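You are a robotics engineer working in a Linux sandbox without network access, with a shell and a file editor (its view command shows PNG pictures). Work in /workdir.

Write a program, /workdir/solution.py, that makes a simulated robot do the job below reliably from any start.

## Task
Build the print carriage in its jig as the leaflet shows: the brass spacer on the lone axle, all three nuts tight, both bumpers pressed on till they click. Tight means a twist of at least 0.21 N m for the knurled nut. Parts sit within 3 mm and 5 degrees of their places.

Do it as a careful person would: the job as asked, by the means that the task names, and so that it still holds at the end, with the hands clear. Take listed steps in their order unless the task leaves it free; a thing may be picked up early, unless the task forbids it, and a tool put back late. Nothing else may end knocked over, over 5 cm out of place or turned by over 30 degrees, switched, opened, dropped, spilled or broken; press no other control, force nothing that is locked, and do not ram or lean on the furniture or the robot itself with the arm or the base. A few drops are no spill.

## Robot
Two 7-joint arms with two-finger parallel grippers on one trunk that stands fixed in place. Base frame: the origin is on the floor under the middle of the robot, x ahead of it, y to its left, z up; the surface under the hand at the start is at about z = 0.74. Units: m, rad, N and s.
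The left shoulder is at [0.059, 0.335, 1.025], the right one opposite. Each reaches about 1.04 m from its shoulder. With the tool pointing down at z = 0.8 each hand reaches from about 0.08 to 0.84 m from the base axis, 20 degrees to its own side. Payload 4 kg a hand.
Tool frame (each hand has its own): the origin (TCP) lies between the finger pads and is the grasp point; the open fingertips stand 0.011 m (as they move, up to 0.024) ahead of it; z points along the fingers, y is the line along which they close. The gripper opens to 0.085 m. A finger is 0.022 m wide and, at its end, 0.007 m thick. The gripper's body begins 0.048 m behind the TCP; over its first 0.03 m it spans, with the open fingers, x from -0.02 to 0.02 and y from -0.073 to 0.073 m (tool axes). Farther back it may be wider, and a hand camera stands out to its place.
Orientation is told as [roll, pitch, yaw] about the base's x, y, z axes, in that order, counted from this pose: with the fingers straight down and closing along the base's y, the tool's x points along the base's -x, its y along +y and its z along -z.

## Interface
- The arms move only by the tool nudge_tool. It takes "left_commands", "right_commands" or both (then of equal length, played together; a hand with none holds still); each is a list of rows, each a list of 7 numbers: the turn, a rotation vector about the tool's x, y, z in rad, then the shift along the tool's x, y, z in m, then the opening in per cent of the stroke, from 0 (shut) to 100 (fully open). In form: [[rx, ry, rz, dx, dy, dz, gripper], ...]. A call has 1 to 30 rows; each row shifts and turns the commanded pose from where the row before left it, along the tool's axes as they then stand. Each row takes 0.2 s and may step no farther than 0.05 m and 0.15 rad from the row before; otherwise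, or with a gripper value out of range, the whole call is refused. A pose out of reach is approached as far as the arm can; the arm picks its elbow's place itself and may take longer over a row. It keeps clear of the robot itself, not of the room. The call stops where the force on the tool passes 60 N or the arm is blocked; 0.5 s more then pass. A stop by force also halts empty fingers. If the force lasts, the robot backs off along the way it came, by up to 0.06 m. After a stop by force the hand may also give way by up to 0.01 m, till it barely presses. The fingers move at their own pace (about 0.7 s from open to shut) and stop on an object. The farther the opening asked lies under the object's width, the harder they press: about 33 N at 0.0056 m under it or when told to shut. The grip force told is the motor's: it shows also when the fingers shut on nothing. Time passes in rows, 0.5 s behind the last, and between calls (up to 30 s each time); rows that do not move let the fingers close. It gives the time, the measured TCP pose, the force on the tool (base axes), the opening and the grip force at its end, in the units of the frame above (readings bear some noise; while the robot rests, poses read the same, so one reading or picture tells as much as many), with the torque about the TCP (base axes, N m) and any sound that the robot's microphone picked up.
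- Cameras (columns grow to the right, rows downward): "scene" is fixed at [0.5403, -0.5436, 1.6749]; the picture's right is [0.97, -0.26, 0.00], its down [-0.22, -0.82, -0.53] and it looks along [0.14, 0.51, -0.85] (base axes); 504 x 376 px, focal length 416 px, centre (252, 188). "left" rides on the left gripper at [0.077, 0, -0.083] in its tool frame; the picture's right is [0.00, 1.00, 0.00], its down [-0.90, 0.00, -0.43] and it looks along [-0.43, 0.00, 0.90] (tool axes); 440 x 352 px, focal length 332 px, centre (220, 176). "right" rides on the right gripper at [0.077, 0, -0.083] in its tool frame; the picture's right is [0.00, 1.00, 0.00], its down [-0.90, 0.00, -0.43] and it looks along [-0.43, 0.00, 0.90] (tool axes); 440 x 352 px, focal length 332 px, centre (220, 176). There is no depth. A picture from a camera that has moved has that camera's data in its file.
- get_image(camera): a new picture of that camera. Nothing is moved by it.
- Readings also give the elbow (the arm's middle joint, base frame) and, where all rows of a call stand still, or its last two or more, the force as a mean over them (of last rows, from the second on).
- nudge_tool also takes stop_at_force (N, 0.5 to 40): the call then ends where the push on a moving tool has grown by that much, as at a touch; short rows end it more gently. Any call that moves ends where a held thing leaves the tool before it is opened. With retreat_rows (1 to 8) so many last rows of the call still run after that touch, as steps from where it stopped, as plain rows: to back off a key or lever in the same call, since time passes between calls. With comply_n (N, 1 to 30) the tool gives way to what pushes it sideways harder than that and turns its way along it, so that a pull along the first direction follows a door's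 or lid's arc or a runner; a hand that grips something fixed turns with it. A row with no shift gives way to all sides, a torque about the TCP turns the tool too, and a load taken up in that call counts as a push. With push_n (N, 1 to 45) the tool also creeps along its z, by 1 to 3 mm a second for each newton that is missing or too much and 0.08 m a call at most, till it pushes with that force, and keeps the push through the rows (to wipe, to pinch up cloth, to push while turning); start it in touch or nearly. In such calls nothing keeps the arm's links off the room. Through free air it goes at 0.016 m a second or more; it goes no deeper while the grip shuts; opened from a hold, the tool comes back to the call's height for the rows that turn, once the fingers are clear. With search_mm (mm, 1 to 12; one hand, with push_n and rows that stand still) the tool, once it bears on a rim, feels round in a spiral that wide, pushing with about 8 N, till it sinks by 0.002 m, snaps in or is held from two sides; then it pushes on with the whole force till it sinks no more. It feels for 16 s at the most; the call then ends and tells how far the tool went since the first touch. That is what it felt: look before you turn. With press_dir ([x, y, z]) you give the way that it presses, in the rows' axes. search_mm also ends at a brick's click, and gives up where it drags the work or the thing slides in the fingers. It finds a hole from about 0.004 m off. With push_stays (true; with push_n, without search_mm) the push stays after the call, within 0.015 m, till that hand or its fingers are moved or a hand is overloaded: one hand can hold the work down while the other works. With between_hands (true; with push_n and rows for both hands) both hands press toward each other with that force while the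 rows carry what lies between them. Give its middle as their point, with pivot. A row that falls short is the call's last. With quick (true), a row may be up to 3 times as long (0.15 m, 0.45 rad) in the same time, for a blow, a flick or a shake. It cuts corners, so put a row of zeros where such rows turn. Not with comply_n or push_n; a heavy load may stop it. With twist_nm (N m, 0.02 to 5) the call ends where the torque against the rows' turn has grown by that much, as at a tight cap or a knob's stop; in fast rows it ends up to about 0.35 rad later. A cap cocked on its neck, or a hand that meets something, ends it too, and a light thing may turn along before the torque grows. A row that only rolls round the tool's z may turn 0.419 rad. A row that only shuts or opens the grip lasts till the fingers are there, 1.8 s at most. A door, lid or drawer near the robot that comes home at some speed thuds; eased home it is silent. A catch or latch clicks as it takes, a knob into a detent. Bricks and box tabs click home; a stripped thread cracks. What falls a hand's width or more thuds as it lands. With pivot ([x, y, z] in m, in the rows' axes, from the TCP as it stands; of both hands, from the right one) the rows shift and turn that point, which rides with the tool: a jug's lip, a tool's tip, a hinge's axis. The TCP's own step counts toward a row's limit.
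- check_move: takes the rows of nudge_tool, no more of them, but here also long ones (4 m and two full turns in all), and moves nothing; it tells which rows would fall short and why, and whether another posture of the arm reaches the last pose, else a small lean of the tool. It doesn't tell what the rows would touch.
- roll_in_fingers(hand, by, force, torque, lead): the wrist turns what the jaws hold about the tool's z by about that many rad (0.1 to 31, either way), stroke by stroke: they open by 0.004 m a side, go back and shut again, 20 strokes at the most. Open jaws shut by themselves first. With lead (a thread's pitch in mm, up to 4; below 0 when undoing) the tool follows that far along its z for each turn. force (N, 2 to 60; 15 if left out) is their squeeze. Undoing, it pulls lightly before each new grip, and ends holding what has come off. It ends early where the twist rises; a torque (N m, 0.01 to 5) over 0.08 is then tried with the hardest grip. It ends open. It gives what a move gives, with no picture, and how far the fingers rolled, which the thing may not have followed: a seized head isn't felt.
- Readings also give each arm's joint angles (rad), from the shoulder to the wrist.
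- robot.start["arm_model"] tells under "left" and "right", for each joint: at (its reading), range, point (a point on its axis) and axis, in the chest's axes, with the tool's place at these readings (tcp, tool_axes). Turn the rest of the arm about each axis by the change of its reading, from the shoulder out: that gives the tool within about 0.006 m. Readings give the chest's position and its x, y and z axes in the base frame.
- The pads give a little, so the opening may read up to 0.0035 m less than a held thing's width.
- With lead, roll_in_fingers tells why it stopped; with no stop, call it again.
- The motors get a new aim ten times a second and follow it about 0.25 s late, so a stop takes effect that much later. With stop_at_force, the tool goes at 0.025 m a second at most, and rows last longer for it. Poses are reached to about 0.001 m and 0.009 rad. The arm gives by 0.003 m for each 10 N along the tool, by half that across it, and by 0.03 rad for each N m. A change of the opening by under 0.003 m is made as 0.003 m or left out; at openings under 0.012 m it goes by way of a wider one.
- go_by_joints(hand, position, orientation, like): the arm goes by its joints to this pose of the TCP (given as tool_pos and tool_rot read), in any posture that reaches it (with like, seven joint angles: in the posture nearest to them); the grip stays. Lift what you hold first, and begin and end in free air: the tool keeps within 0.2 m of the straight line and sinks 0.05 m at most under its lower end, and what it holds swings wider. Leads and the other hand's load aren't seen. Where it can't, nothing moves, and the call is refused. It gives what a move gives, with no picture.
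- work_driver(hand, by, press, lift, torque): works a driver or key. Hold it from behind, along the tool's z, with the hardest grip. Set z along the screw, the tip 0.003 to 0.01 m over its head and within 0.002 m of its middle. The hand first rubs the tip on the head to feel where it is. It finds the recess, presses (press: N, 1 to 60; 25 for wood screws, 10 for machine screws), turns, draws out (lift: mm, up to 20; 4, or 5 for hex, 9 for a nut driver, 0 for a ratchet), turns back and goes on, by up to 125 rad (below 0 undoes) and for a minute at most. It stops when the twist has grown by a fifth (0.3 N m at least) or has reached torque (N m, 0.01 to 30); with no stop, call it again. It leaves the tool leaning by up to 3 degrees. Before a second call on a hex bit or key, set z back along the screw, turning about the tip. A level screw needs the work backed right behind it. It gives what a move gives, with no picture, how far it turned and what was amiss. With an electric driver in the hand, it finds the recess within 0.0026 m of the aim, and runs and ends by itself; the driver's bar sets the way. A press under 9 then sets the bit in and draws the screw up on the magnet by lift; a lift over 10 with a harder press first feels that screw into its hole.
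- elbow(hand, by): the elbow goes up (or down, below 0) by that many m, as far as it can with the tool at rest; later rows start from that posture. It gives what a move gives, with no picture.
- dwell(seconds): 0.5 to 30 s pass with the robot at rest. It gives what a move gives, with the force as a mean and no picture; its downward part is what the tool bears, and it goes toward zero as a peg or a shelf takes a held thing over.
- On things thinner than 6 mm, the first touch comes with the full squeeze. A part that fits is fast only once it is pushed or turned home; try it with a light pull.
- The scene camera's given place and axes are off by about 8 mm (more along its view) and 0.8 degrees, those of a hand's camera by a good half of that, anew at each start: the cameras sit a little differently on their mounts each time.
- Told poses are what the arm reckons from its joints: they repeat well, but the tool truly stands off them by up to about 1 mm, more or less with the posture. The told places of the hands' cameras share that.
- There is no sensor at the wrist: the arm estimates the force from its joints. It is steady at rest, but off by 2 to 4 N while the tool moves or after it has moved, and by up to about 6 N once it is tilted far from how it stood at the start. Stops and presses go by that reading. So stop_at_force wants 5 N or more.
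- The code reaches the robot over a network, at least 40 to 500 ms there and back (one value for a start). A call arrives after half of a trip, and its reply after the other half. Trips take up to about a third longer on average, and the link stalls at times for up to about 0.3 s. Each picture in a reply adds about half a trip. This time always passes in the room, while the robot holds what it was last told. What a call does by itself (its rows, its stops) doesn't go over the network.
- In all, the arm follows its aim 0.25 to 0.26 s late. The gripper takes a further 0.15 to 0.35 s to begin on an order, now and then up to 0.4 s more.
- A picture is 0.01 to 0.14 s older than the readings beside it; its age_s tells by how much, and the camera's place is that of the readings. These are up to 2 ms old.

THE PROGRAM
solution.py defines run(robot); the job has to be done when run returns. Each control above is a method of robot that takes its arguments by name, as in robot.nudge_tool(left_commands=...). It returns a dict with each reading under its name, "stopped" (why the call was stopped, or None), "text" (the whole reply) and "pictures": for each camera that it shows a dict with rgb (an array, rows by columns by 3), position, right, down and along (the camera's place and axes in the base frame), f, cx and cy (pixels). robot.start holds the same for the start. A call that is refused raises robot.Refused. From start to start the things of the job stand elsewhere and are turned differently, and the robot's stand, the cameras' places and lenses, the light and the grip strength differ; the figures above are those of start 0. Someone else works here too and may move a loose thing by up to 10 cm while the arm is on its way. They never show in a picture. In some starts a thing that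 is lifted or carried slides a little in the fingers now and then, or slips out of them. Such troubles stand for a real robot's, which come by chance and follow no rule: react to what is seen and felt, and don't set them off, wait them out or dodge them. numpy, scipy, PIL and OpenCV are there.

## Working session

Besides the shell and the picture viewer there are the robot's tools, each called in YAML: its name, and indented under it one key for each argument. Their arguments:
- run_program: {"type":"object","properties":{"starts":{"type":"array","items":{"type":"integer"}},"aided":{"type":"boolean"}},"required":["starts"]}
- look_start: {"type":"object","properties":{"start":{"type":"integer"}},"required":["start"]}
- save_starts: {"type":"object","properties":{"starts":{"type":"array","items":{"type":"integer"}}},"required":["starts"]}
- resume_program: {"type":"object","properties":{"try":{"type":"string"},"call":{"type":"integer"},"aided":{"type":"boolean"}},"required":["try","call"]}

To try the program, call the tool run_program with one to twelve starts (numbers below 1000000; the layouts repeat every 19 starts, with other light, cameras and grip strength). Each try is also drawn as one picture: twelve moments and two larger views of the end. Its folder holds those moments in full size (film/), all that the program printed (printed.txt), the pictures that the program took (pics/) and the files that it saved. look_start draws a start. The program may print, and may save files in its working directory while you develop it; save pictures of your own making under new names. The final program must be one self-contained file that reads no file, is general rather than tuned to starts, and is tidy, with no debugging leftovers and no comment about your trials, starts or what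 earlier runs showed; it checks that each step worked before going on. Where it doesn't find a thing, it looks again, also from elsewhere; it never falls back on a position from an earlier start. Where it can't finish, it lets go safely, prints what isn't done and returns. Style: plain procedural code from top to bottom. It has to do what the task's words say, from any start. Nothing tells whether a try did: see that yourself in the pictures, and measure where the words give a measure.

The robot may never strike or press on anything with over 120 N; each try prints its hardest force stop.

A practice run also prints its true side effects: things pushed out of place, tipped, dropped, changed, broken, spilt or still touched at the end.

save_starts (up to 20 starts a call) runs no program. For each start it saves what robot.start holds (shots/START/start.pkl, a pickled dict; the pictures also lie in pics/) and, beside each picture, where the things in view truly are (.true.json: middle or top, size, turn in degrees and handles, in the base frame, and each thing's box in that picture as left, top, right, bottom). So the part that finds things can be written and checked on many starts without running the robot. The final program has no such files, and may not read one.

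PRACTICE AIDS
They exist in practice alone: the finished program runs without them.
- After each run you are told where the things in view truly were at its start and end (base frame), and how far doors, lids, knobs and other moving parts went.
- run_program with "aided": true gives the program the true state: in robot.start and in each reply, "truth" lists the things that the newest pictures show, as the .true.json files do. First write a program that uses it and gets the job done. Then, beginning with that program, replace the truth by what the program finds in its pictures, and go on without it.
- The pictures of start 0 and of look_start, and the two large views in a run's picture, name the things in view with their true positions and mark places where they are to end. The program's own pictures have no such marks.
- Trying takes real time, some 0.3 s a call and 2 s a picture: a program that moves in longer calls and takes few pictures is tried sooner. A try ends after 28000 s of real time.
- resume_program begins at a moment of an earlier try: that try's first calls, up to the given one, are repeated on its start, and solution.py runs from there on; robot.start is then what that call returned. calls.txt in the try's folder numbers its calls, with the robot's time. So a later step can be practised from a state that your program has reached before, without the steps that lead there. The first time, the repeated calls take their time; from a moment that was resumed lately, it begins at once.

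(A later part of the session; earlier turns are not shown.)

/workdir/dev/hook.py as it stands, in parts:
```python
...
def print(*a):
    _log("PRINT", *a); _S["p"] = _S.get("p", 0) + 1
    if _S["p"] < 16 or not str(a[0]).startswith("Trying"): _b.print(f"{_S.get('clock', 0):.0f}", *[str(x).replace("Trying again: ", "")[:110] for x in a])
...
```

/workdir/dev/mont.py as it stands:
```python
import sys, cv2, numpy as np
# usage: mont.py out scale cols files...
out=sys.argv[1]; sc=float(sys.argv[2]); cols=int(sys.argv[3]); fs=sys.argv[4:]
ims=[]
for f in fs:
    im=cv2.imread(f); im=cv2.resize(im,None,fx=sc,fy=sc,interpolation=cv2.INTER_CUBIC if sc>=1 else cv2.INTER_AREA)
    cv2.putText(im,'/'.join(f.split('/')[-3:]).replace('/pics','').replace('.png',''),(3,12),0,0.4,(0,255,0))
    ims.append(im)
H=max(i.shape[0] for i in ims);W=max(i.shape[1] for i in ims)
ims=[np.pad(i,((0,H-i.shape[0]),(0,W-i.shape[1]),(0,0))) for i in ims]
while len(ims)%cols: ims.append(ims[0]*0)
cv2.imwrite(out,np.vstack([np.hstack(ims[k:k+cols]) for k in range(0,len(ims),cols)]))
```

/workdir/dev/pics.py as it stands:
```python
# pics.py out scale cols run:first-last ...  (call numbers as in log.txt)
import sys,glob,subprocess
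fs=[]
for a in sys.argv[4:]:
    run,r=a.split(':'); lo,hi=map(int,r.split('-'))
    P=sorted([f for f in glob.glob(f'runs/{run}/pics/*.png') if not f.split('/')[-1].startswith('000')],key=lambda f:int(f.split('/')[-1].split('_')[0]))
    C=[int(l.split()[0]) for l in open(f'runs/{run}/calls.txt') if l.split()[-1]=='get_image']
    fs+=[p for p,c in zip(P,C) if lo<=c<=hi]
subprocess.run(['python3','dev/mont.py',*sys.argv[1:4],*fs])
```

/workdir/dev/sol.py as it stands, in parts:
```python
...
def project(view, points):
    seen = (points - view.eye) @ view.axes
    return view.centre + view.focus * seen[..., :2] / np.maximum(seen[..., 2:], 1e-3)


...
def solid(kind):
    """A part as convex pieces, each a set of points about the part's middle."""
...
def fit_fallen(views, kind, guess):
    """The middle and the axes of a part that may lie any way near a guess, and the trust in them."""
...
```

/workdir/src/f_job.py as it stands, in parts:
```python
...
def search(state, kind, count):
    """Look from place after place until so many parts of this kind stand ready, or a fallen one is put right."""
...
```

```bash
cd /workdir; cat > dev/t_fp.py <<'EOF'
# offline refit of fallen_N.pkl files; overlay in /tmp/m.png
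import sys,pickle,time; sys.path.insert(0,'dev')
from sol import *
np.set_printoptions(suppress=True,precision=3)
ims=[]
def load(f):
    d=pickle.load(open(f,'rb'))
    d['vs']=[SimpleNamespace(**v,rgb=r.astype(np.float32)) for v,r in zip(d['views'],d['rgb'])]
    return d
if __name__=='__main__':
  for f in sys.argv[1:]:
    d=load(f); vs=d['vs']; kind=d['kind']
    t0=time.time(); m,ax,tr=fit_fallen(vs,kind,d['guess'])
    T=[t for t in d['truth'] or [] if np.linalg.norm((np.array(t['centre'])-m)[:2])<.03]
    print(f[5:],kind,m,f"tilt {np.degrees(np.arccos(ax[2,2])):.0f} trust {tr:.2f} {time.time()-t0:.1f}s",[(t['name'][:12],(1000*(m-t['centre'])).round().tolist(),t['tilt']) for t in T])
    for v in vs:
        p=project(v,m); r=v.focus*(0.1 if kind=='yoke' else 0.035)/np.linalg.norm(m-v.eye)
        M=np.array([[r/80,0,p[0]-r],[0,r/80,p[1]-r]])
        im=cv2.warpAffine(np.clip(v.rgb[...,::-1],0,255).astype(np.uint8),M,(160,160),flags=cv2.WARP_INVERSE_MAP|cv2.INTER_CUBIC)
        ims.append(im.copy())
        for pc in solid(kind):
            q=(project(v,pc@ax.T+m)-p+r)*80/r
            cv2.polylines(im,[cv2.convexHull(np.int32(q*16))],True,(0,255,0),1,cv2.LINE_AA,4)
        ims.append(im)
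  while len(ims)%6: ims.append(ims[0]*0)
  cv2.imwrite('/tmp/m.png',np.vstack([np.hstack(ims[k:k+6]) for k in range(0,len(ims),6)]))
EOF
python3 dev/t_fp.py runs/017_start42/fallen_{1,2}.pkl runs/017_start46/fallen_{3,4}.pkl runs/017_start11/fallen_1.pkl
```

```text
017_start42/fallen_1.pkl nut [0.627 0.197 0.746] tilt 23 trust 0.52 0.6s [('knurled nut', [-3.0, -2.0, -3.0], 180)]
017_start42/fallen_2.pkl nut [0.631 0.198 0.746] tilt 25 trust 0.51 0.6s []
017_start46/fallen_3.pkl nut [ 0.48  -0.02   0.745] tilt 23 trust 0.58 0.6s [('knurled nut', [-2.0, -0.0, -4.0], 180)]
017_start46/fallen_4.pkl nut [ 0.471 -0.029  0.746] tilt 24 trust 0.59 0.6s [('knurled nut', [-2.0, 0.0, -3.0], 180)]
017_start11/fallen_1.pkl nut [ 0.651 -0.071  0.753] tilt 89 trust 0.66 0.5s [('knurled nut', [-1.0, 1.0, -1.0], 90)]
```

View /tmp/m.png

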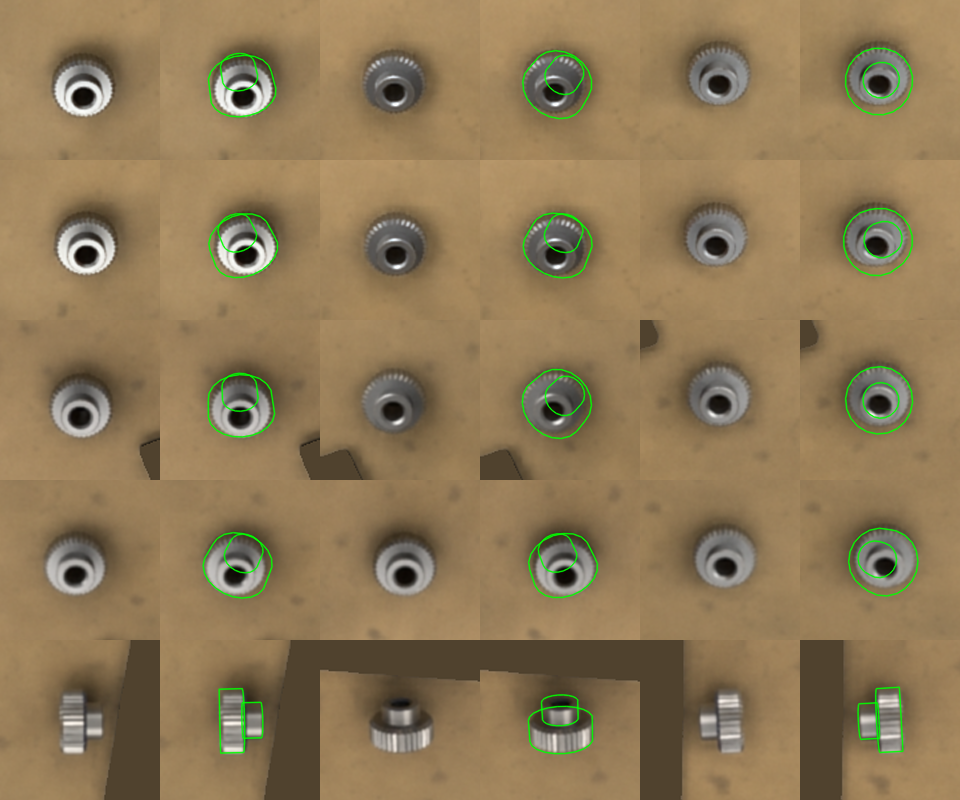

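```bash
cd /workdir; grep -v "  \. " runs/017_start47/log.txt | awk '$1>255 && $1<400' | cut -c1-200 | head -30; python3 dev/pics.py /tmp/m.png 1 3 017_start47:150-185; grep -h "no longer where" runs/01[1237]*/printed.txt | sort | uniq -c | sort -k2n | head -0; grep -l "no longer where" runs/01[1237]*/printed.txt
```

```text
 256.5 #144 PRINT Trying again: the left hand was stopped on its way: stopped in row 10 (left hand): the held thing left the tool; the commanded pose is now the measured one.
 258.5 #146 PRINT LOST wheel dt 4.2 d 0.234 rel [15, 93, 105] [([21, -34, 30], 0), ([-18, 35, 13], 0)]
 268.0 #151 STRAYS   wheel -> ([0.6931, 0.1648, 0.752]) [0.1s]
 283.2 #162 FIT_FALLEN (,,) wheel [0.6931, 0.1648, 0.752] -> ([0.6858, 0.1559, 0.7534],arr,0.2632) [0.4s]
 283.2 #162   truth guide wheel [0.686, 0.157, 0.753] 141.0 0
 283.2 #162 EXAMINE  left wheel [0.6931, 0.1648, 0.752] -> None [0.5s]
 290.9 #165 STRAYS   wheel -> ([0.687, 0.1638, 0.752]) [0.1s]
 307.3 #176 FIT_FALLEN (,,) wheel [0.687, 0.1638, 0.752] -> ([0.6858, 0.1561, 0.7533],arr,0.2897) [0.5s]
 307.3 #176   truth guide wheel [0.686, 0.157, 0.753] 141.0 0
 307.3 #176 EXAMINE  left wheel [0.687, 0.1638, 0.752] -> None [0.6s]
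 315.0 #179 STRAYS   wheel -> ([0.695, 0.1639, 0.752]) [0.1s]
 321.0 #181 STRAYS   wheel -> ([0.4588, 0.0458, 0.752]) [0.1s]
 332.2 #187 FIT_FALLEN (,,) wheel [0.4588, 0.0458, 0.752] -> ([0.4289, 0.0529, 0.8223],arr,1.259) [0.5s]
 332.2 #187 EXAMINE  left wheel [0.4588, 0.0458, 0.752] -> None [0.6s]
 339.1 #189 STRAYS   wheel -> () [0.1s]
 342.4 #191 STRAYS   wheel -> ([0.9854, 0.3331, 0.752]) [0.1s]
 354.6 #197 FIT_FALLEN (,,) wheel [0.9854, 0.3331, 0.752] -> ([0.8962, 0.2546, 0.5723],arr,0) [0.5s]
 354.6 #197 EXAMINE  left wheel [0.9854, 0.3331, 0.752] -> None [0.6s]
 362.5 #199 STRAYS   wheel -> ([0.6951, 0.1631, 0.752]) [0.1s]
 366.4 #201 STRAYS   wheel -> () [0.1s]
 369.6 #203 STRAYS   wheel -> ([0.6973, 0.1674, 0.752]) [0.1s]
 372.7 #205 STRAYS   wheel -> ([0.6978, 0.1663, 0.752]) [0.1s]
 383.8 #211 STRAYS   wheel -> () [0.1s]
 389.8 #213 STRAYS   wheel -> ([0.4565, -0.0125, 0.752]) [0.1s]
runs/011_start2/printed.txt
runs/013_start11/printed.txt
runs/013_start4/printed.txt
runs/017_start42/printed.txt
runs/017_start46/printed.txt
```

View /tmp/m.png

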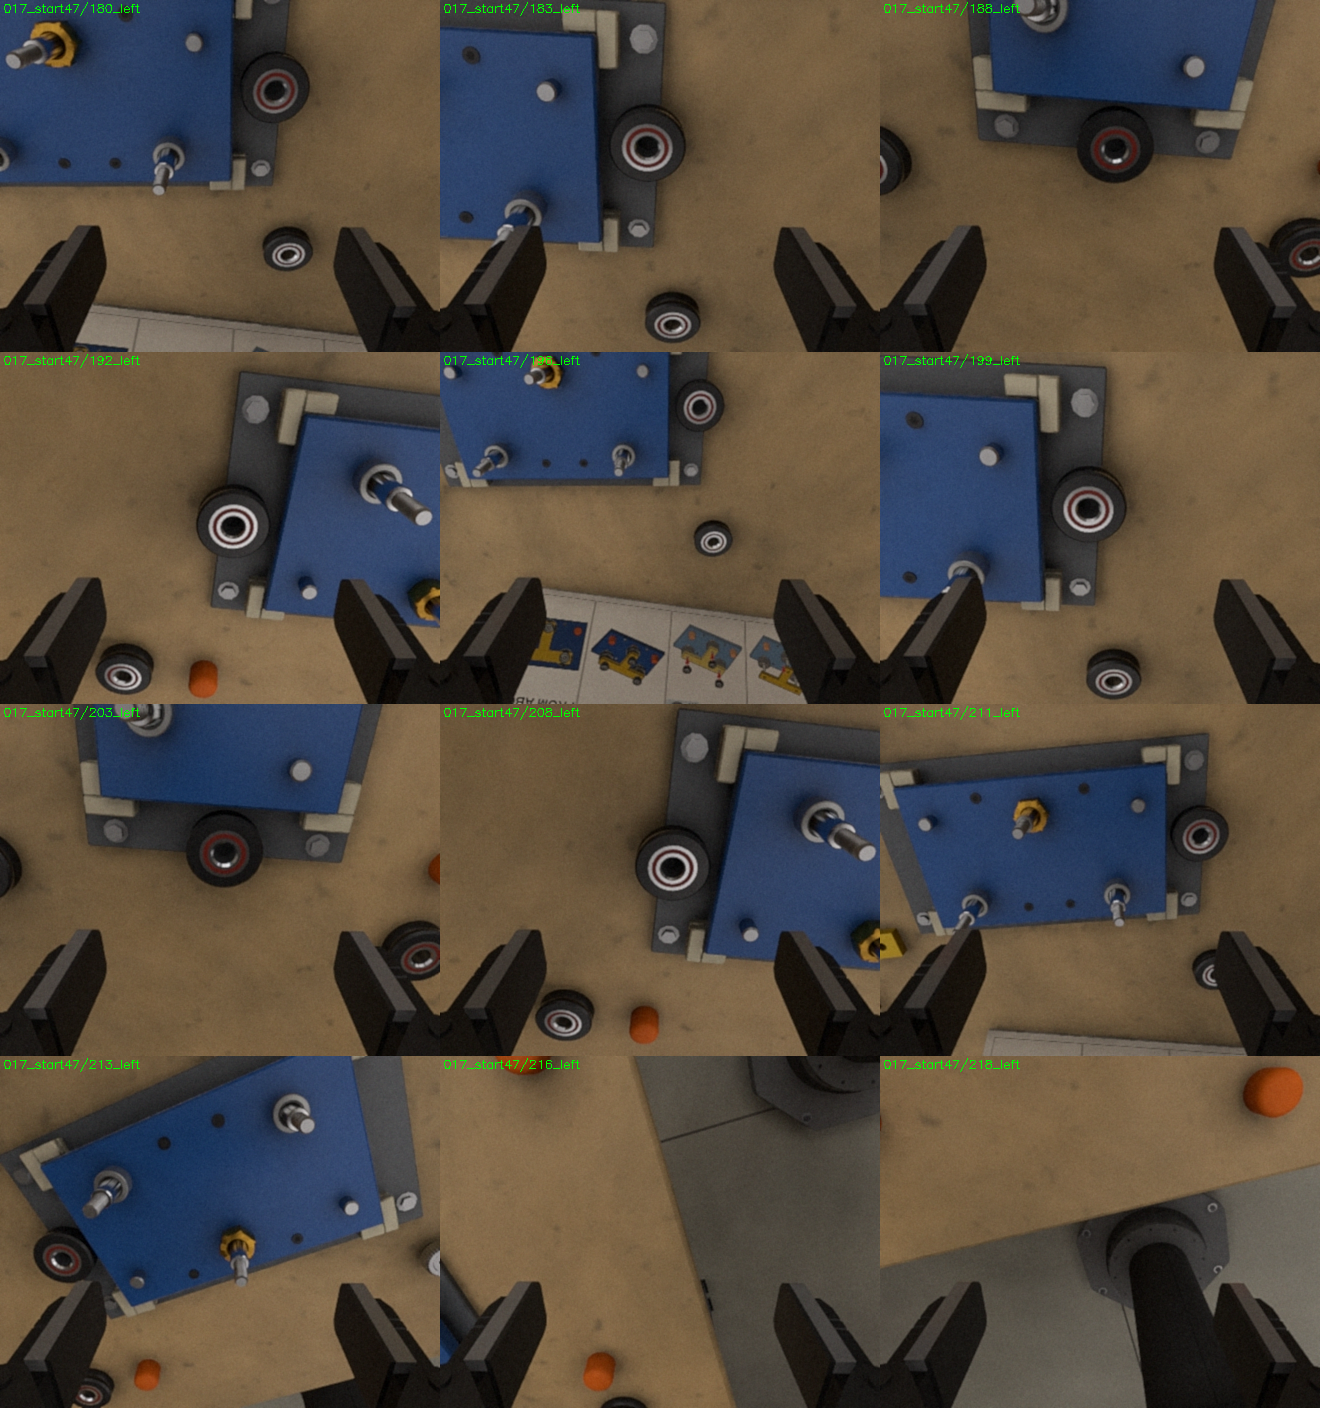

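```bash
cd /workdir
cat > /tmp/slide.py <<'EOF'
import re,glob,collections
import numpy as np
R=collections.defaultdict(list)
for f in sorted(glob.glob('runs/01[37]_*/log.txt')):
    L=open(f).read().splitlines(); kind=None
    for i,l in enumerate(L):
        m=re.search(r'PLAN_MOVE  ([a-z ]+) \(',l)
        if m: kind=m.group(1)
        if 'BRING_OVER' in l:
            z=float(re.search(r'\[([^\]]+)\]',l).group(1).split(',')[2])
            last=None; n=0; srch=0
            for k in L[i+1:i+14]:
                if 'stop_at_force' in k: last=float(re.search(r'\} \[([^\]]+)\]',k).group(1).split(',')[2]); n+=1
                elif "'push_n': 12" in k: srch+=1
                elif '  . ' in k: break
            if last: R[kind].append((round(1000*(last-z),1),srch,f[9:-8]))
for k,v in R.items():
    d=np.array([x[0] for x in v]); print(k,len(v),'median',np.median(d),'outliers',[x for x in v if abs(x[0]-np.median(d))>1.5 or x[1]])
EOF
python3 /tmp/slide.py
```

```text
brass spacer 20 median 0.0 outliers [(0.0, 1, 'start4'), (-0.8, 1, 'start6'), (-0.5, 1, 'start4')]
round spacer 40 median 0.0 outliers [(9.1, 0, 'start1'), (-2.3, 0, 'start4')]
wheel 59 median 0.0 outliers [(1.8, 0, 'start6'), (1.9, 0, 'start38'), (4.6, 0, 'start4'), (3.8, 0, 'start47')]
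bumper 38 median 1.1 outliers [(0.9, 1, 'start1'), (6.6, 0, 'start11'), (1.3, 1, 'start41'), (1.0, 1, 'start43'), (1.0, 1, 'start44'), (1.3, 1, 'start44'), (-1.0, 0, 'start45')]
yoke 19 median -0.1 outliers [(-0.4, 1, 'start3'), (-2.1, 1, 'start38')]
nut 52 median 7.3 outliers []
```

```bash
cd /workdir; grep -n "BRING_OVER" runs/013_start1/log.txt | head -4 | cut -c1-150; awk '/BRING_OVER/{n++} n==2||n==3' runs/013_start1/log.txt | grep -A7 BRING_OVER | cut -c1-220; echo; grep -A6 BRING_OVER runs/017_start11/log.txt | sed -n '49,64p' | cut -c1-220
```

```text
52:  96.7 #66  BRING_OVER  left [0.5544, 0.081, 0.79, 0.0, -0.0, 0.5398] 0.051 -> None [0.0s]
83: 134.9 #90  BRING_OVER  left [0.6232, 0.1401, 0.7904, 0.0, -0.0, 6.2994] 0.051 -> None [0.0s]
113: 171.0 #114 BRING_OVER  left [0.6254, 0.0241, 0.79, 0.0, -0.0, 6.2994] 0.051 -> None [0.0s]
145: 210.4 #139 BRING_OVER  left [0.6233, 0.1401, 0.7999, 0.0, -0.0, 6.2994] 0.039 -> None [0.0s]
 134.9 #90  BRING_OVER  left [0.6232, 0.1401, 0.7904, 0.0, -0.0, 6.2994] 0.051 -> None [0.0s]
 140.5 #91    . nudge l 30 {'stop_at_force': 7} [0.6233, 0.1398, 0.7995] [0.002, -0.004, 0.016] F [1.8, -0.2, -0.5] w 0.0209 stopped in row 25 (left hand): the force on the tool changed by as much as was asked; the comma
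 141.8 #92    . nudge l 1  [0.6233, 0.1401, 0.7997] [0.002, -0.004, 0.016] F [1.2, 0.7, -0.1] w 0.0328
 143.9 #93    . nudge l 7  [0.6233, 0.1404, 0.8668] [0.002, -0.004, 0.016] F [1.3, 3.4, 1.1] w 0.0328
 145.4 #94    . nudge l 2  [0.6232, 0.1401, 0.8655] [-0.001, 0.005, 0.073] F [1.7, 1.4, 0.0] w 0.0851
 146.7 #95    . nudge l 3  [0.6231, 0.1397, 0.8435] [-0.001, 0.005, 0.073] F [-1.6, 3.1, -0.1] w 0.0851
 146.7 #96  locate round spacer d(mm) [0.6, -0.3, 0.0, -0.2] 0.64
 146.7 #96  colours {'seen': 1.0, 'steel': 0.96, 'black': 0.04}
--
 171.0 #114 BRING_OVER  left [0.6254, 0.0241, 0.79, 0.0, -0.0, 6.2994] 0.051 -> None [0.0s]
 174.8 #115   . nudge l 30 {'stop_at_force': 7} [0.6248, 0.0237, 0.8191] [0.0, 0.0, 0.01] F [0.1, 2.2, -0.6] w 0.0209 stopped in row 16 (left hand): the force on the tool changed by as much as was asked; the commanded po
 179.3 #116   . nudge l 19 {'stop_at_force': 7} [0.6253, 0.0236, 0.79] [0.0, 0.0, 0.01] F [0.6, 2.7, -0.7] w 0.0205 stopped in row 19 (left hand): the force on the tool changed by as much as was asked; the commanded pose
 180.5 #117   . nudge l 1  [0.6253, 0.0236, 0.79] [0.0, 0.0, 0.01] F [1.0, 2.9, -1.2] w 0.0323
 182.8 #118   . nudge l 8  [0.6249, 0.0232, 0.8664] [0.0, -0.002, 0.01] F [-0.2, 0.5, 0.1] w 0.0323
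 184.4 #119   . nudge l 2  [0.6252, 0.0245, 0.866] [-0.002, -0.002, -0.1] F [0.8, 2.8, -0.8] w 0.0847
 185.6 #120   . nudge l 3  [0.6255, 0.0244, 0.8434] [0.0, 0.0, -0.1] F [-1.9, 2.0, -0.2] w 0.0847
 185.6 #121 locate round spacer d(mm) [-0.2, -0.3, 0.0, -0.5] 0.66

 298.3 #195 BRING_OVER  right [0.6016, 0.0019, 0.7922, 0.0, -0.0, 6.5491] 0.0107 -> None [0.0s]
 300.2 #196   . nudge r 12 {'stop_at_force': 7} [0.6017, 0.0017, 0.8006] [0.009, 0.004, 0.269] F [1.7, -0.9, 1.3] w 0.0225 stopped in row 7 (right hand): the force on the tool changed by as much as was asked; the command
 302.5 #197   . nudge r 9 {'stop_at_force': 7} [0.6018, 0.002, 0.7934] [0.009, 0.004, 0.269] F [2.5, -0.6, 3.1] w 0.0227 stopped in row 9 (right hand): the force on the tool changed by as much as was asked; the commanded
 304.7 #198   . nudge r 8 {'push_n': 25} [0.6019, 0.0023, 0.7931] [0.007, -0.002, 0.267] F [-5.2, -6.1, 24.6] w 0.0227
 306.8 #199   . nudge r 8 {'push_n': 42} [0.6037, 0.0025, 0.7879] [0.002, -0.003, 0.271] F [-9.2, -9.1, 41.9] w 0.0227 heard: snap
 308.9 #200   . nudge r 1  [0.604, 0.0025, 0.7889] [0.002, -0.003, 0.271] F [2.0, 0.2, 1.3] w 0.0348 heard: pop
 311.1 #201   . nudge r 8  [0.6022, 0.0013, 0.8394] [0.005, 0.0, 0.271] F [0.4, -0.8, 0.4] w 0.0348
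--
 341.1 #221 BRING_OVER  left [0.6045, 0.1576, 0.7918, 0.0, -0.0, 6.2814] 0.0107 -> None [0.0s]
 343.8 #222   . nudge l 12 {'stop_at_force': 7} [0.6049, 0.1574, 0.7929] [0.003, 0.0, -0.002] F [-0.9, 0.4, 1.0] w 0.0225 stopped in row 10 (left hand): the force on the tool changed by as much as was asked; the commande
 345.9 #223   . nudge l 8 {'push_n': 25} [0.6047, 0.1575, 0.7918] [0.004, -0.004, 0.0] F [-8.6, 2.8, 24.0] w 0.0225 heard: snap
 347.9 #224   . nudge l 1  [0.6047, 0.1575, 0.7918] [0.004, 0.0, 0.0] F [0.4, -0.5, -0.6] w 0.0345
 350.0 #225   . nudge l 8  [0.6039, 0.1574, 0.8508] [0.004, 0.0, 0.0] F [-0.6, -0.3, -0.1] w 0.0345
 351.5 #226   . nudge l 2  [0.6046, 0.1578, 0.866] [-0.003, -0.004, 0.0] F [-1.2, 0.3, 1.3] w 0.0848
 352.4 #227   . nudge l 2  [0.6047, 0.158, 0.8664] [-0.004, -0.004, 0.087] F [-0.7, 0.5, -1.7] w 0.0848
--
```

```bash
cd /workdir; grep -ho "heard: .*" runs/*/log.txt | cut -c1-40 | sort | uniq -c; grep -B3 -A12 "heard: pop" runs/017_start11/log.txt | cut -c1-200; grep -l "heard:.*pop" runs/*/log.txt; ls runs/017_start11
```

```text
      4 heard: pop
     42 heard: snap
      4 heard: snap stopped in row 2 (left hand)
     14 heard: snap stopped in row 2 (right hand
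      4 heard: thud
      1 heard: thud stopped in row 10 (left hand
      1 heard: thud stopped in row 11 (right han
      1 heard: thud stopped in row 19 (right han
      1 heard: thud, thud
      1 heard: thud, thud, thud, thud
 302.5 #197   . nudge r 9 {'stop_at_force': 7} [0.6018, 0.002, 0.7934] [0.009, 0.004, 0.269] F [2.5, -0.6, 3.1] w 0.0227 stopped in row 9 (right hand): the force on the tool changed by as much as was 
 304.7 #198   . nudge r 8 {'push_n': 25} [0.6019, 0.0023, 0.7931] [0.007, -0.002, 0.267] F [-5.2, -6.1, 24.6] w 0.0227
 306.8 #199   . nudge r 8 {'push_n': 42} [0.6037, 0.0025, 0.7879] [0.002, -0.003, 0.271] F [-9.2, -9.1, 41.9] w 0.0227 heard: snap
 308.9 #200   . nudge r 1  [0.604, 0.0025, 0.7889] [0.002, -0.003, 0.271] F [2.0, 0.2, 1.3] w 0.0348 heard: pop
 311.1 #201   . nudge r 8  [0.6022, 0.0013, 0.8394] [0.005, 0.0, 0.271] F [0.4, -0.8, 0.4] w 0.0348
 312.7 #202   . nudge r 3  [0.6019, 0.001, 0.8657] [0.005, 0.002, 0.269] F [-0.8, 0.0, 0.7] w 0.0848
 313.7 #203   . nudge r 2  [0.604, 0.0021, 0.8656] [0.003, 0.002, 0.143] F [0.3, 0.9, 1.9] w 0.0848
 314.8 #204   . nudge r 3  [0.6038, 0.0024, 0.843] [0.003, 0.004, 0.145] F [0.6, -1.0, 0.7] w 0.0848
 314.8 #205 locate bumper d(mm) [0.9, 0.7, 0.0, 0.9] 0.62
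 314.8 #205 COLOUR_SHARE  [0.6035, 0.0024, 0.764, 0.0042] 0.02 0.0045 orange -> 1 [0.0s]
 314.8 #205 SEEN_SEATED  right bumper (-0.036,-0.078,0) -> True [0.0s]
 316.1 #206   . nudge r 3  [0.6036, 0.0026, 0.8662] [0.003, 0.002, 0.145] F [1.5, -0.3, 1.8] w 0.0848
 319.4 #207   . nudge r 13  [0.3787, -0.4501, 0.9988] [0.002, 0.005, -0.962] F [1.7, 1.8, 1.1] w 0.0848
 320.2 #208   . go_by r 0  [0.3801, -0.4497, 0.9999] [0.002, 0.005, -0.962] F [1.8, 1.3, 1.3] w 0.0848
 320.2 #208 PLAN_MOVE  bumper ((-0.036,0.078,0)) -> {cost=1.106 part={kind=bumper pose=[0.4615, -0.0936, 0.74, -0.1754] trust=1 tilt=None} hand=left grip={kind=bumper lean=0 span=0.023 symmetry=24 tur
 321.3 #209   . nudge l 1  [0.38, 0.4496, 0.9996] [-0.002, -0.003, 0.957] F [0.5, 1.0, -0.5] w 0.0853
runs/016_start26/log.txt
runs/017_start11/log.txt
runs/017_start40/log.txt
calls.txt
fallen_1.pkl
film
film.png
log.txt
pics
printed.txt
solution.py
state_brass_spacer.pkl
state_bumper.pkl
state_nut.pkl
state_round_spacer.pkl
state_wheel.pkl
state_yoke.pkl
```

```bash
cd /workdir; for r in 016_start26 017_start40; do echo == $r; grep -B5 -A2 "heard: pop" runs/$r/log.txt | cut -c1-200; done; echo; for r in runs/017_* runs/013_*; do echo "$r: $(grep -E "push_n': (25|42|30|45)" $r/log.txt | sed -E "s/.*push_n': ([0-9]+)\} \[[^,]+, [^,]+, ([0-9.]+)\].* F (\[[^]]+\]) w [0-9.]+(.*)/\1 z\2 F\3\4/" | cut -c1-50 | tr '\n' '|')"; done
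```

```text
== 016_start26
 625.4 #388   . nudge r 2  [0.5049, 0.0084, 0.8079] [-0.002, -0.002, 0.26] F [0.9, 0.7, -0.4] w 0.0225
 625.4 #388 BRING_OVER  right [0.5046, 0.0084, 0.7932, 0.0, -0.0, 6.5451] 0.0107 -> None [0.0s]
 628.2 #389   . nudge r 12 {'stop_at_force': 7} [0.5052, 0.0087, 0.7947] [-0.002, -0.002, 0.26] F [1.5, 1.3, 0.7] w 0.0225 stopped in row 11 (right hand): the force on the tool changed by as much as w
 630.3 #390   . nudge r 8 {'push_n': 25} [0.5051, 0.0089, 0.7934] [-0.001, -0.009, 0.26] F [-3.7, -3.9, 24.7] w 0.0225
 632.5 #391   . nudge r 8 {'push_n': 42} [0.506, 0.009, 0.7883] [0.0, -0.007, 0.26] F [-5.2, -9.3, 40.8] w 0.0225 heard: snap
 634.8 #392   . nudge r 1  [0.5056, 0.0089, 0.7896] [0.0, -0.005, 0.26] F [1.2, -0.1, -2.0] w 0.0345 heard: pop
 637.0 #393   . nudge r 8  [0.5044, 0.0084, 0.8411] [0.002, 0.0, 0.26] F [2.1, 0.0, -0.1] w 0.0345
 638.7 #394   . nudge r 3  [0.505, 0.0089, 0.8655] [0.002, 0.002, 0.269] F [0.7, 0.4, -0.8] w 0.0852
== 017_start40
 305.9 #196   . nudge r 2  [0.4554, 0.0022, 0.8071] [0.0, -0.004, 0.262] F [-1.1, -1.2, -1.4] w 0.0221
 305.9 #196 BRING_OVER  right [0.4553, 0.0024, 0.7928, 0.0, -0.0, 6.5446] 0.0107 -> None [0.0s]
 308.4 #197   . nudge r 12 {'stop_at_force': 7} [0.4557, 0.0022, 0.7936] [-0.002, -0.004, 0.262] F [0.6, 1.3, 2.2] w 0.0221 stopped in row 9 (right hand): the force on the tool changed by as much as w
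 310.6 #198   . nudge r 8 {'push_n': 25} [0.4557, 0.0024, 0.793] [-0.002, -0.007, 0.262] F [-5.5, -4.7, 25.5] w 0.0221
 312.8 #199   . nudge r 8 {'push_n': 42} [0.4572, 0.0033, 0.7879] [0.0, -0.005, 0.264] F [-5.6, -7.1, 41.2] w 0.0223 heard: snap
 315.0 #200   . nudge r 1  [0.4571, 0.0032, 0.7885] [0.0, -0.003, 0.262] F [0.2, 0.1, 0.2] w 0.0343 heard: pop
 317.2 #201   . nudge r 8  [0.4554, 0.0021, 0.8441] [-0.002, -0.003, 0.262] F [-0.1, -0.4, 0.0] w 0.0343
 318.9 #202   . nudge r 3  [0.455, 0.0021, 0.8655] [0.0, -0.005, 0.262] F [0.4, -1.0, -0.5] w 0.0852
--
 344.8 #221   . nudge r 2  [0.4538, 0.1582, 0.8067] [0.002, -0.002, 0.52] F [-0.3, -0.7, 0.4] w 0.0223
 344.8 #221 BRING_OVER  right [0.4539, 0.158, 0.7927, 0.0, -0.0, 0.5232] 0.0107 -> None [0.0s]
 347.6 #222   . nudge r 12 {'stop_at_force': 7} [0.4545, 0.1578, 0.7937] [0.002, 0.0, 0.52] F [-1.1, -0.7, 2.1] w 0.0223 stopped in row 11 (right hand): the force on the tool changed by as much as was
 349.8 #223   . nudge r 8 {'push_n': 25} [0.4548, 0.1585, 0.7923] [0.004, -0.009, 0.52] F [-4.6, -7.2, 24.3] w 0.0223
 351.9 #224   . nudge r 8 {'push_n': 42} [0.4558, 0.1596, 0.7877] [0.002, -0.005, 0.52] F [-6.3, -10.1, 41.8] w 0.0221 heard: snap
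 354.3 #225   . nudge r 1  [0.4557, 0.1597, 0.7882] [0.002, -0.005, 0.52] F [-1.0, 0.9, 0.3] w 0.0343 heard: pop
 356.5 #226   . nudge r 8  [0.4541, 0.1581, 0.8379] [0.002, 0.002, 0.527] F [0.5, 0.6, -0.4] w 0.0343
 358.1 #227   . nudge r 3  [0.4545, 0.1583, 0.8659] [0.0, 0.002, 0.529] F [0.9, 0.4, -2.6] w 0.0852

runs/017_start11: 25 z0.7931 F[-5.2, -6.1, 24.6]|42 z0.7879 F[-9.2, -9.1, 41.9] heard: snap|25 z0.7918 F[-8.6, 2.8, 24.0] heard: snap|
runs/017_start38: 25 z0.7929 F[-10.1, -1.8, 24.7] heard: snap|25 z0.7935 F[-8.6, -5.7, 24.1]|42 z0.7882 F[-11.2, -8.6, 42.2]|30 z0.8082 F[-10.0, -7.3, 30.0] heard: snap|
runs/017_start39: 25 z0.7917 F[-6.0, -7.1, 23.3] heard: snap|25 z0.7925 F[-5.3, 1.2, 24.8]|42 z0.7882 F[-8.8, 2.4, 41.6] heard: snap|
runs/017_start4: 25 z0.7925 F[-4.0, 7.7, 25.1] heard: snap|25 z0.7917 F[-6.6, -5.2, 24.5] heard: snap|
runs/017_start40: 25 z0.793 F[-5.5, -4.7, 25.5]|42 z0.7879 F[-5.6, -7.1, 41.2] heard: snap|25 z0.7923 F[-4.6, -7.2, 24.3]|42 z0.7877 F[-6.3, -10.1, 41.8] heard: snap|
runs/017_start41: 25 z0.7916 F[-5.8, -8.4, 24.5] heard: snap|25 z0.792 F[-5.3, -5.4, 25.0] heard: snap|
runs/017_start42: 25 z0.7929 F[-5.3, 3.9, 25.0] heard: snap|25 z0.7911 F[-5.7, -5.3, 24.4] heard: snap|
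runs/017_start43: 25 z0.7935 F[-0.6, 4.3, 24.2]|42 z0.7879 F[-4.4, 8.7, 42.6]|30 z0.8075 F[-4.1, 6.2, 28.7] heard: snap|25 z0.7931 F[-6.3, -4.7, 25.1] heard: snap|
runs/017_start44: 25 z0.7924 F[-4.8, -3.9, 24.3]|42 z0.7879 F[-7.8, -7.1, 41.3] heard: snap|25 z0.7919 F[-4.8, -6.1, 24.4] heard: snap|
runs/017_start45: 25 z0.7895 F[-5.4, -5.4, 24.5] heard: snap|25 z0.7931 F[-2.9, -3.8, 25.3]|42 z0.7885 F[-4.7, -6.1, 41.8]|30 z0.8084 F[-7.3, -3.7, 30.1] heard: snap|
runs/017_start46: 25 z0.794 F[-7.0, -3.2, 24.2]|42 z0.788 F[-10.6, -8.6, 42.4]|30 z0.8081 F[-10.1, -7.3, 30.6] heard: snap|25 z0.7925 F[-7.5, 1.9, 24.7] heard: snap|
runs/017_start47: 
runs/013_start1: 25 z0.7928 F[-6.1, -5.8, 23.7] heard: snap|25 z0.7951 F[-3.1, 5.1, 24.1] heard: snap|
runs/013_start10: 25 z0.791 F[-5.9, 2.7, 23.4] heard: snap|25 z0.7905 F[-7.2, -1.5, 24.7] heard: snap|
runs/013_start11: 25 z0.7911 F[-6.9, -4.9, 24.6]|42 z0.7879 F[-11.7, -9.5, 41.9] heard: snap|25 z0.7937 F[-9.1, 1.3, 24.3] heard: snap|
runs/013_start14: 25 z0.7939 F[-3.8, 1.8, 24.5]|42 z0.7881 F[-10.6, 4.3, 43.7] heard: snap|25 z0.7926 F[-7.0, -6.6, 23.7] heard: snap|
runs/013_start3: 25 z0.7912 F[-6.7, -4.2, 24.1] heard: snap|25 z0.7916 F[-8.5, -4.1, 23.5] heard: snap|
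runs/013_start4: 25 z0.7929 F[-3.8, 7.0, 25.4] heard: snap|25 z0.7915 F[-5.3, -2.9, 25.0] heard: snap|
runs/013_start6: 25 z0.7927 F[-3.4, -7.3, 24.7] heard: snap|25 z0.7924 F[-2.9, -2.8, 24.4] heard: snap|
runs/013_start9: 25 z0.7921 F[-8.0, 4.1, 24.8] heard: snap|25 z0.7898 F[-9.3, -3.8, 23.8]|42 z0.7877 F[-14.7, -6.9, 41.2]|30 z0.8077 F[-10.5, -6.2, 28.9] heard: snap|
```

```bash
cd /workdir; python3 - <<'EOF'
import pickle,glob,json
for r in ('017_start11','017_start40','016_start26','017_start4'):
    fs=sorted(glob.glob(f'runs/{r}/fallen_*.pkl'))
    for f in fs[-1:]:
        d=pickle.load(open(f,'rb')); print(r,[t for t in d['truth'] if 'bumper' in t['name']])
EOF
ls runs/017_start11/pics | tail -4; ls runs/017_start11/film; tail -5 runs/017_start11/printed.txt
```

```text
017_start11 [{'name': 'end bumper', 'centre': [0.605, 0.002, 0.775], 'size': [0.023, 0.023, 0.02], 'yaw': 127.0, 'tilt': 0, 'foot_top_z': [0.765, 0.785]}, {'name': 'end bumper', 'centre': [0.604, 0.158, 0.774], 'size': [0.023, 0.023, 0.02], 'yaw': 17.0, 'tilt': 0, 'foot_top_z': [0.764, 0.784]}]
016_start26 [{'name': 'end bumper', 'centre': [0.504, 0.008, 0.775], 'size': [0.023, 0.023, 0.02], 'yaw': 59.0, 'tilt': 0, 'foot_top_z': [0.765, 0.785]}, {'name': 'end bumper', 'centre': [0.504, -0.148, 0.774], 'size': [0.023, 0.023, 0.02], 'yaw': -102.0, 'tilt': 0, 'foot_top_z': [0.764, 0.784]}]
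426_left.json
426_left.png
441_left.json
441_left.png
00_0s.png
01_20s.png
02_55s.png
03_81s.png
04_107s.png
05_154s.png
06_201s.png
07_279s.png
08_346s.png
09_430s.png
10_606s.png
11_660s.png
430 the right hand was stopped on its way: stopped in row 11 (right hand): the held thing left the tool; the comma
431 LOST nut dt 3.8 d 0.290 rel [6, -131, 96] [([-12, -38, 9], 0)]
510 the right hand was stopped on its way: stopped in row 6 (right hand): the held thing left the tool; the comman
512 LOST nut dt 2.9 d 0.054 rel [13, -118, 104] [([-1, -35, 14], 90)]
660 The carriage is built.
```

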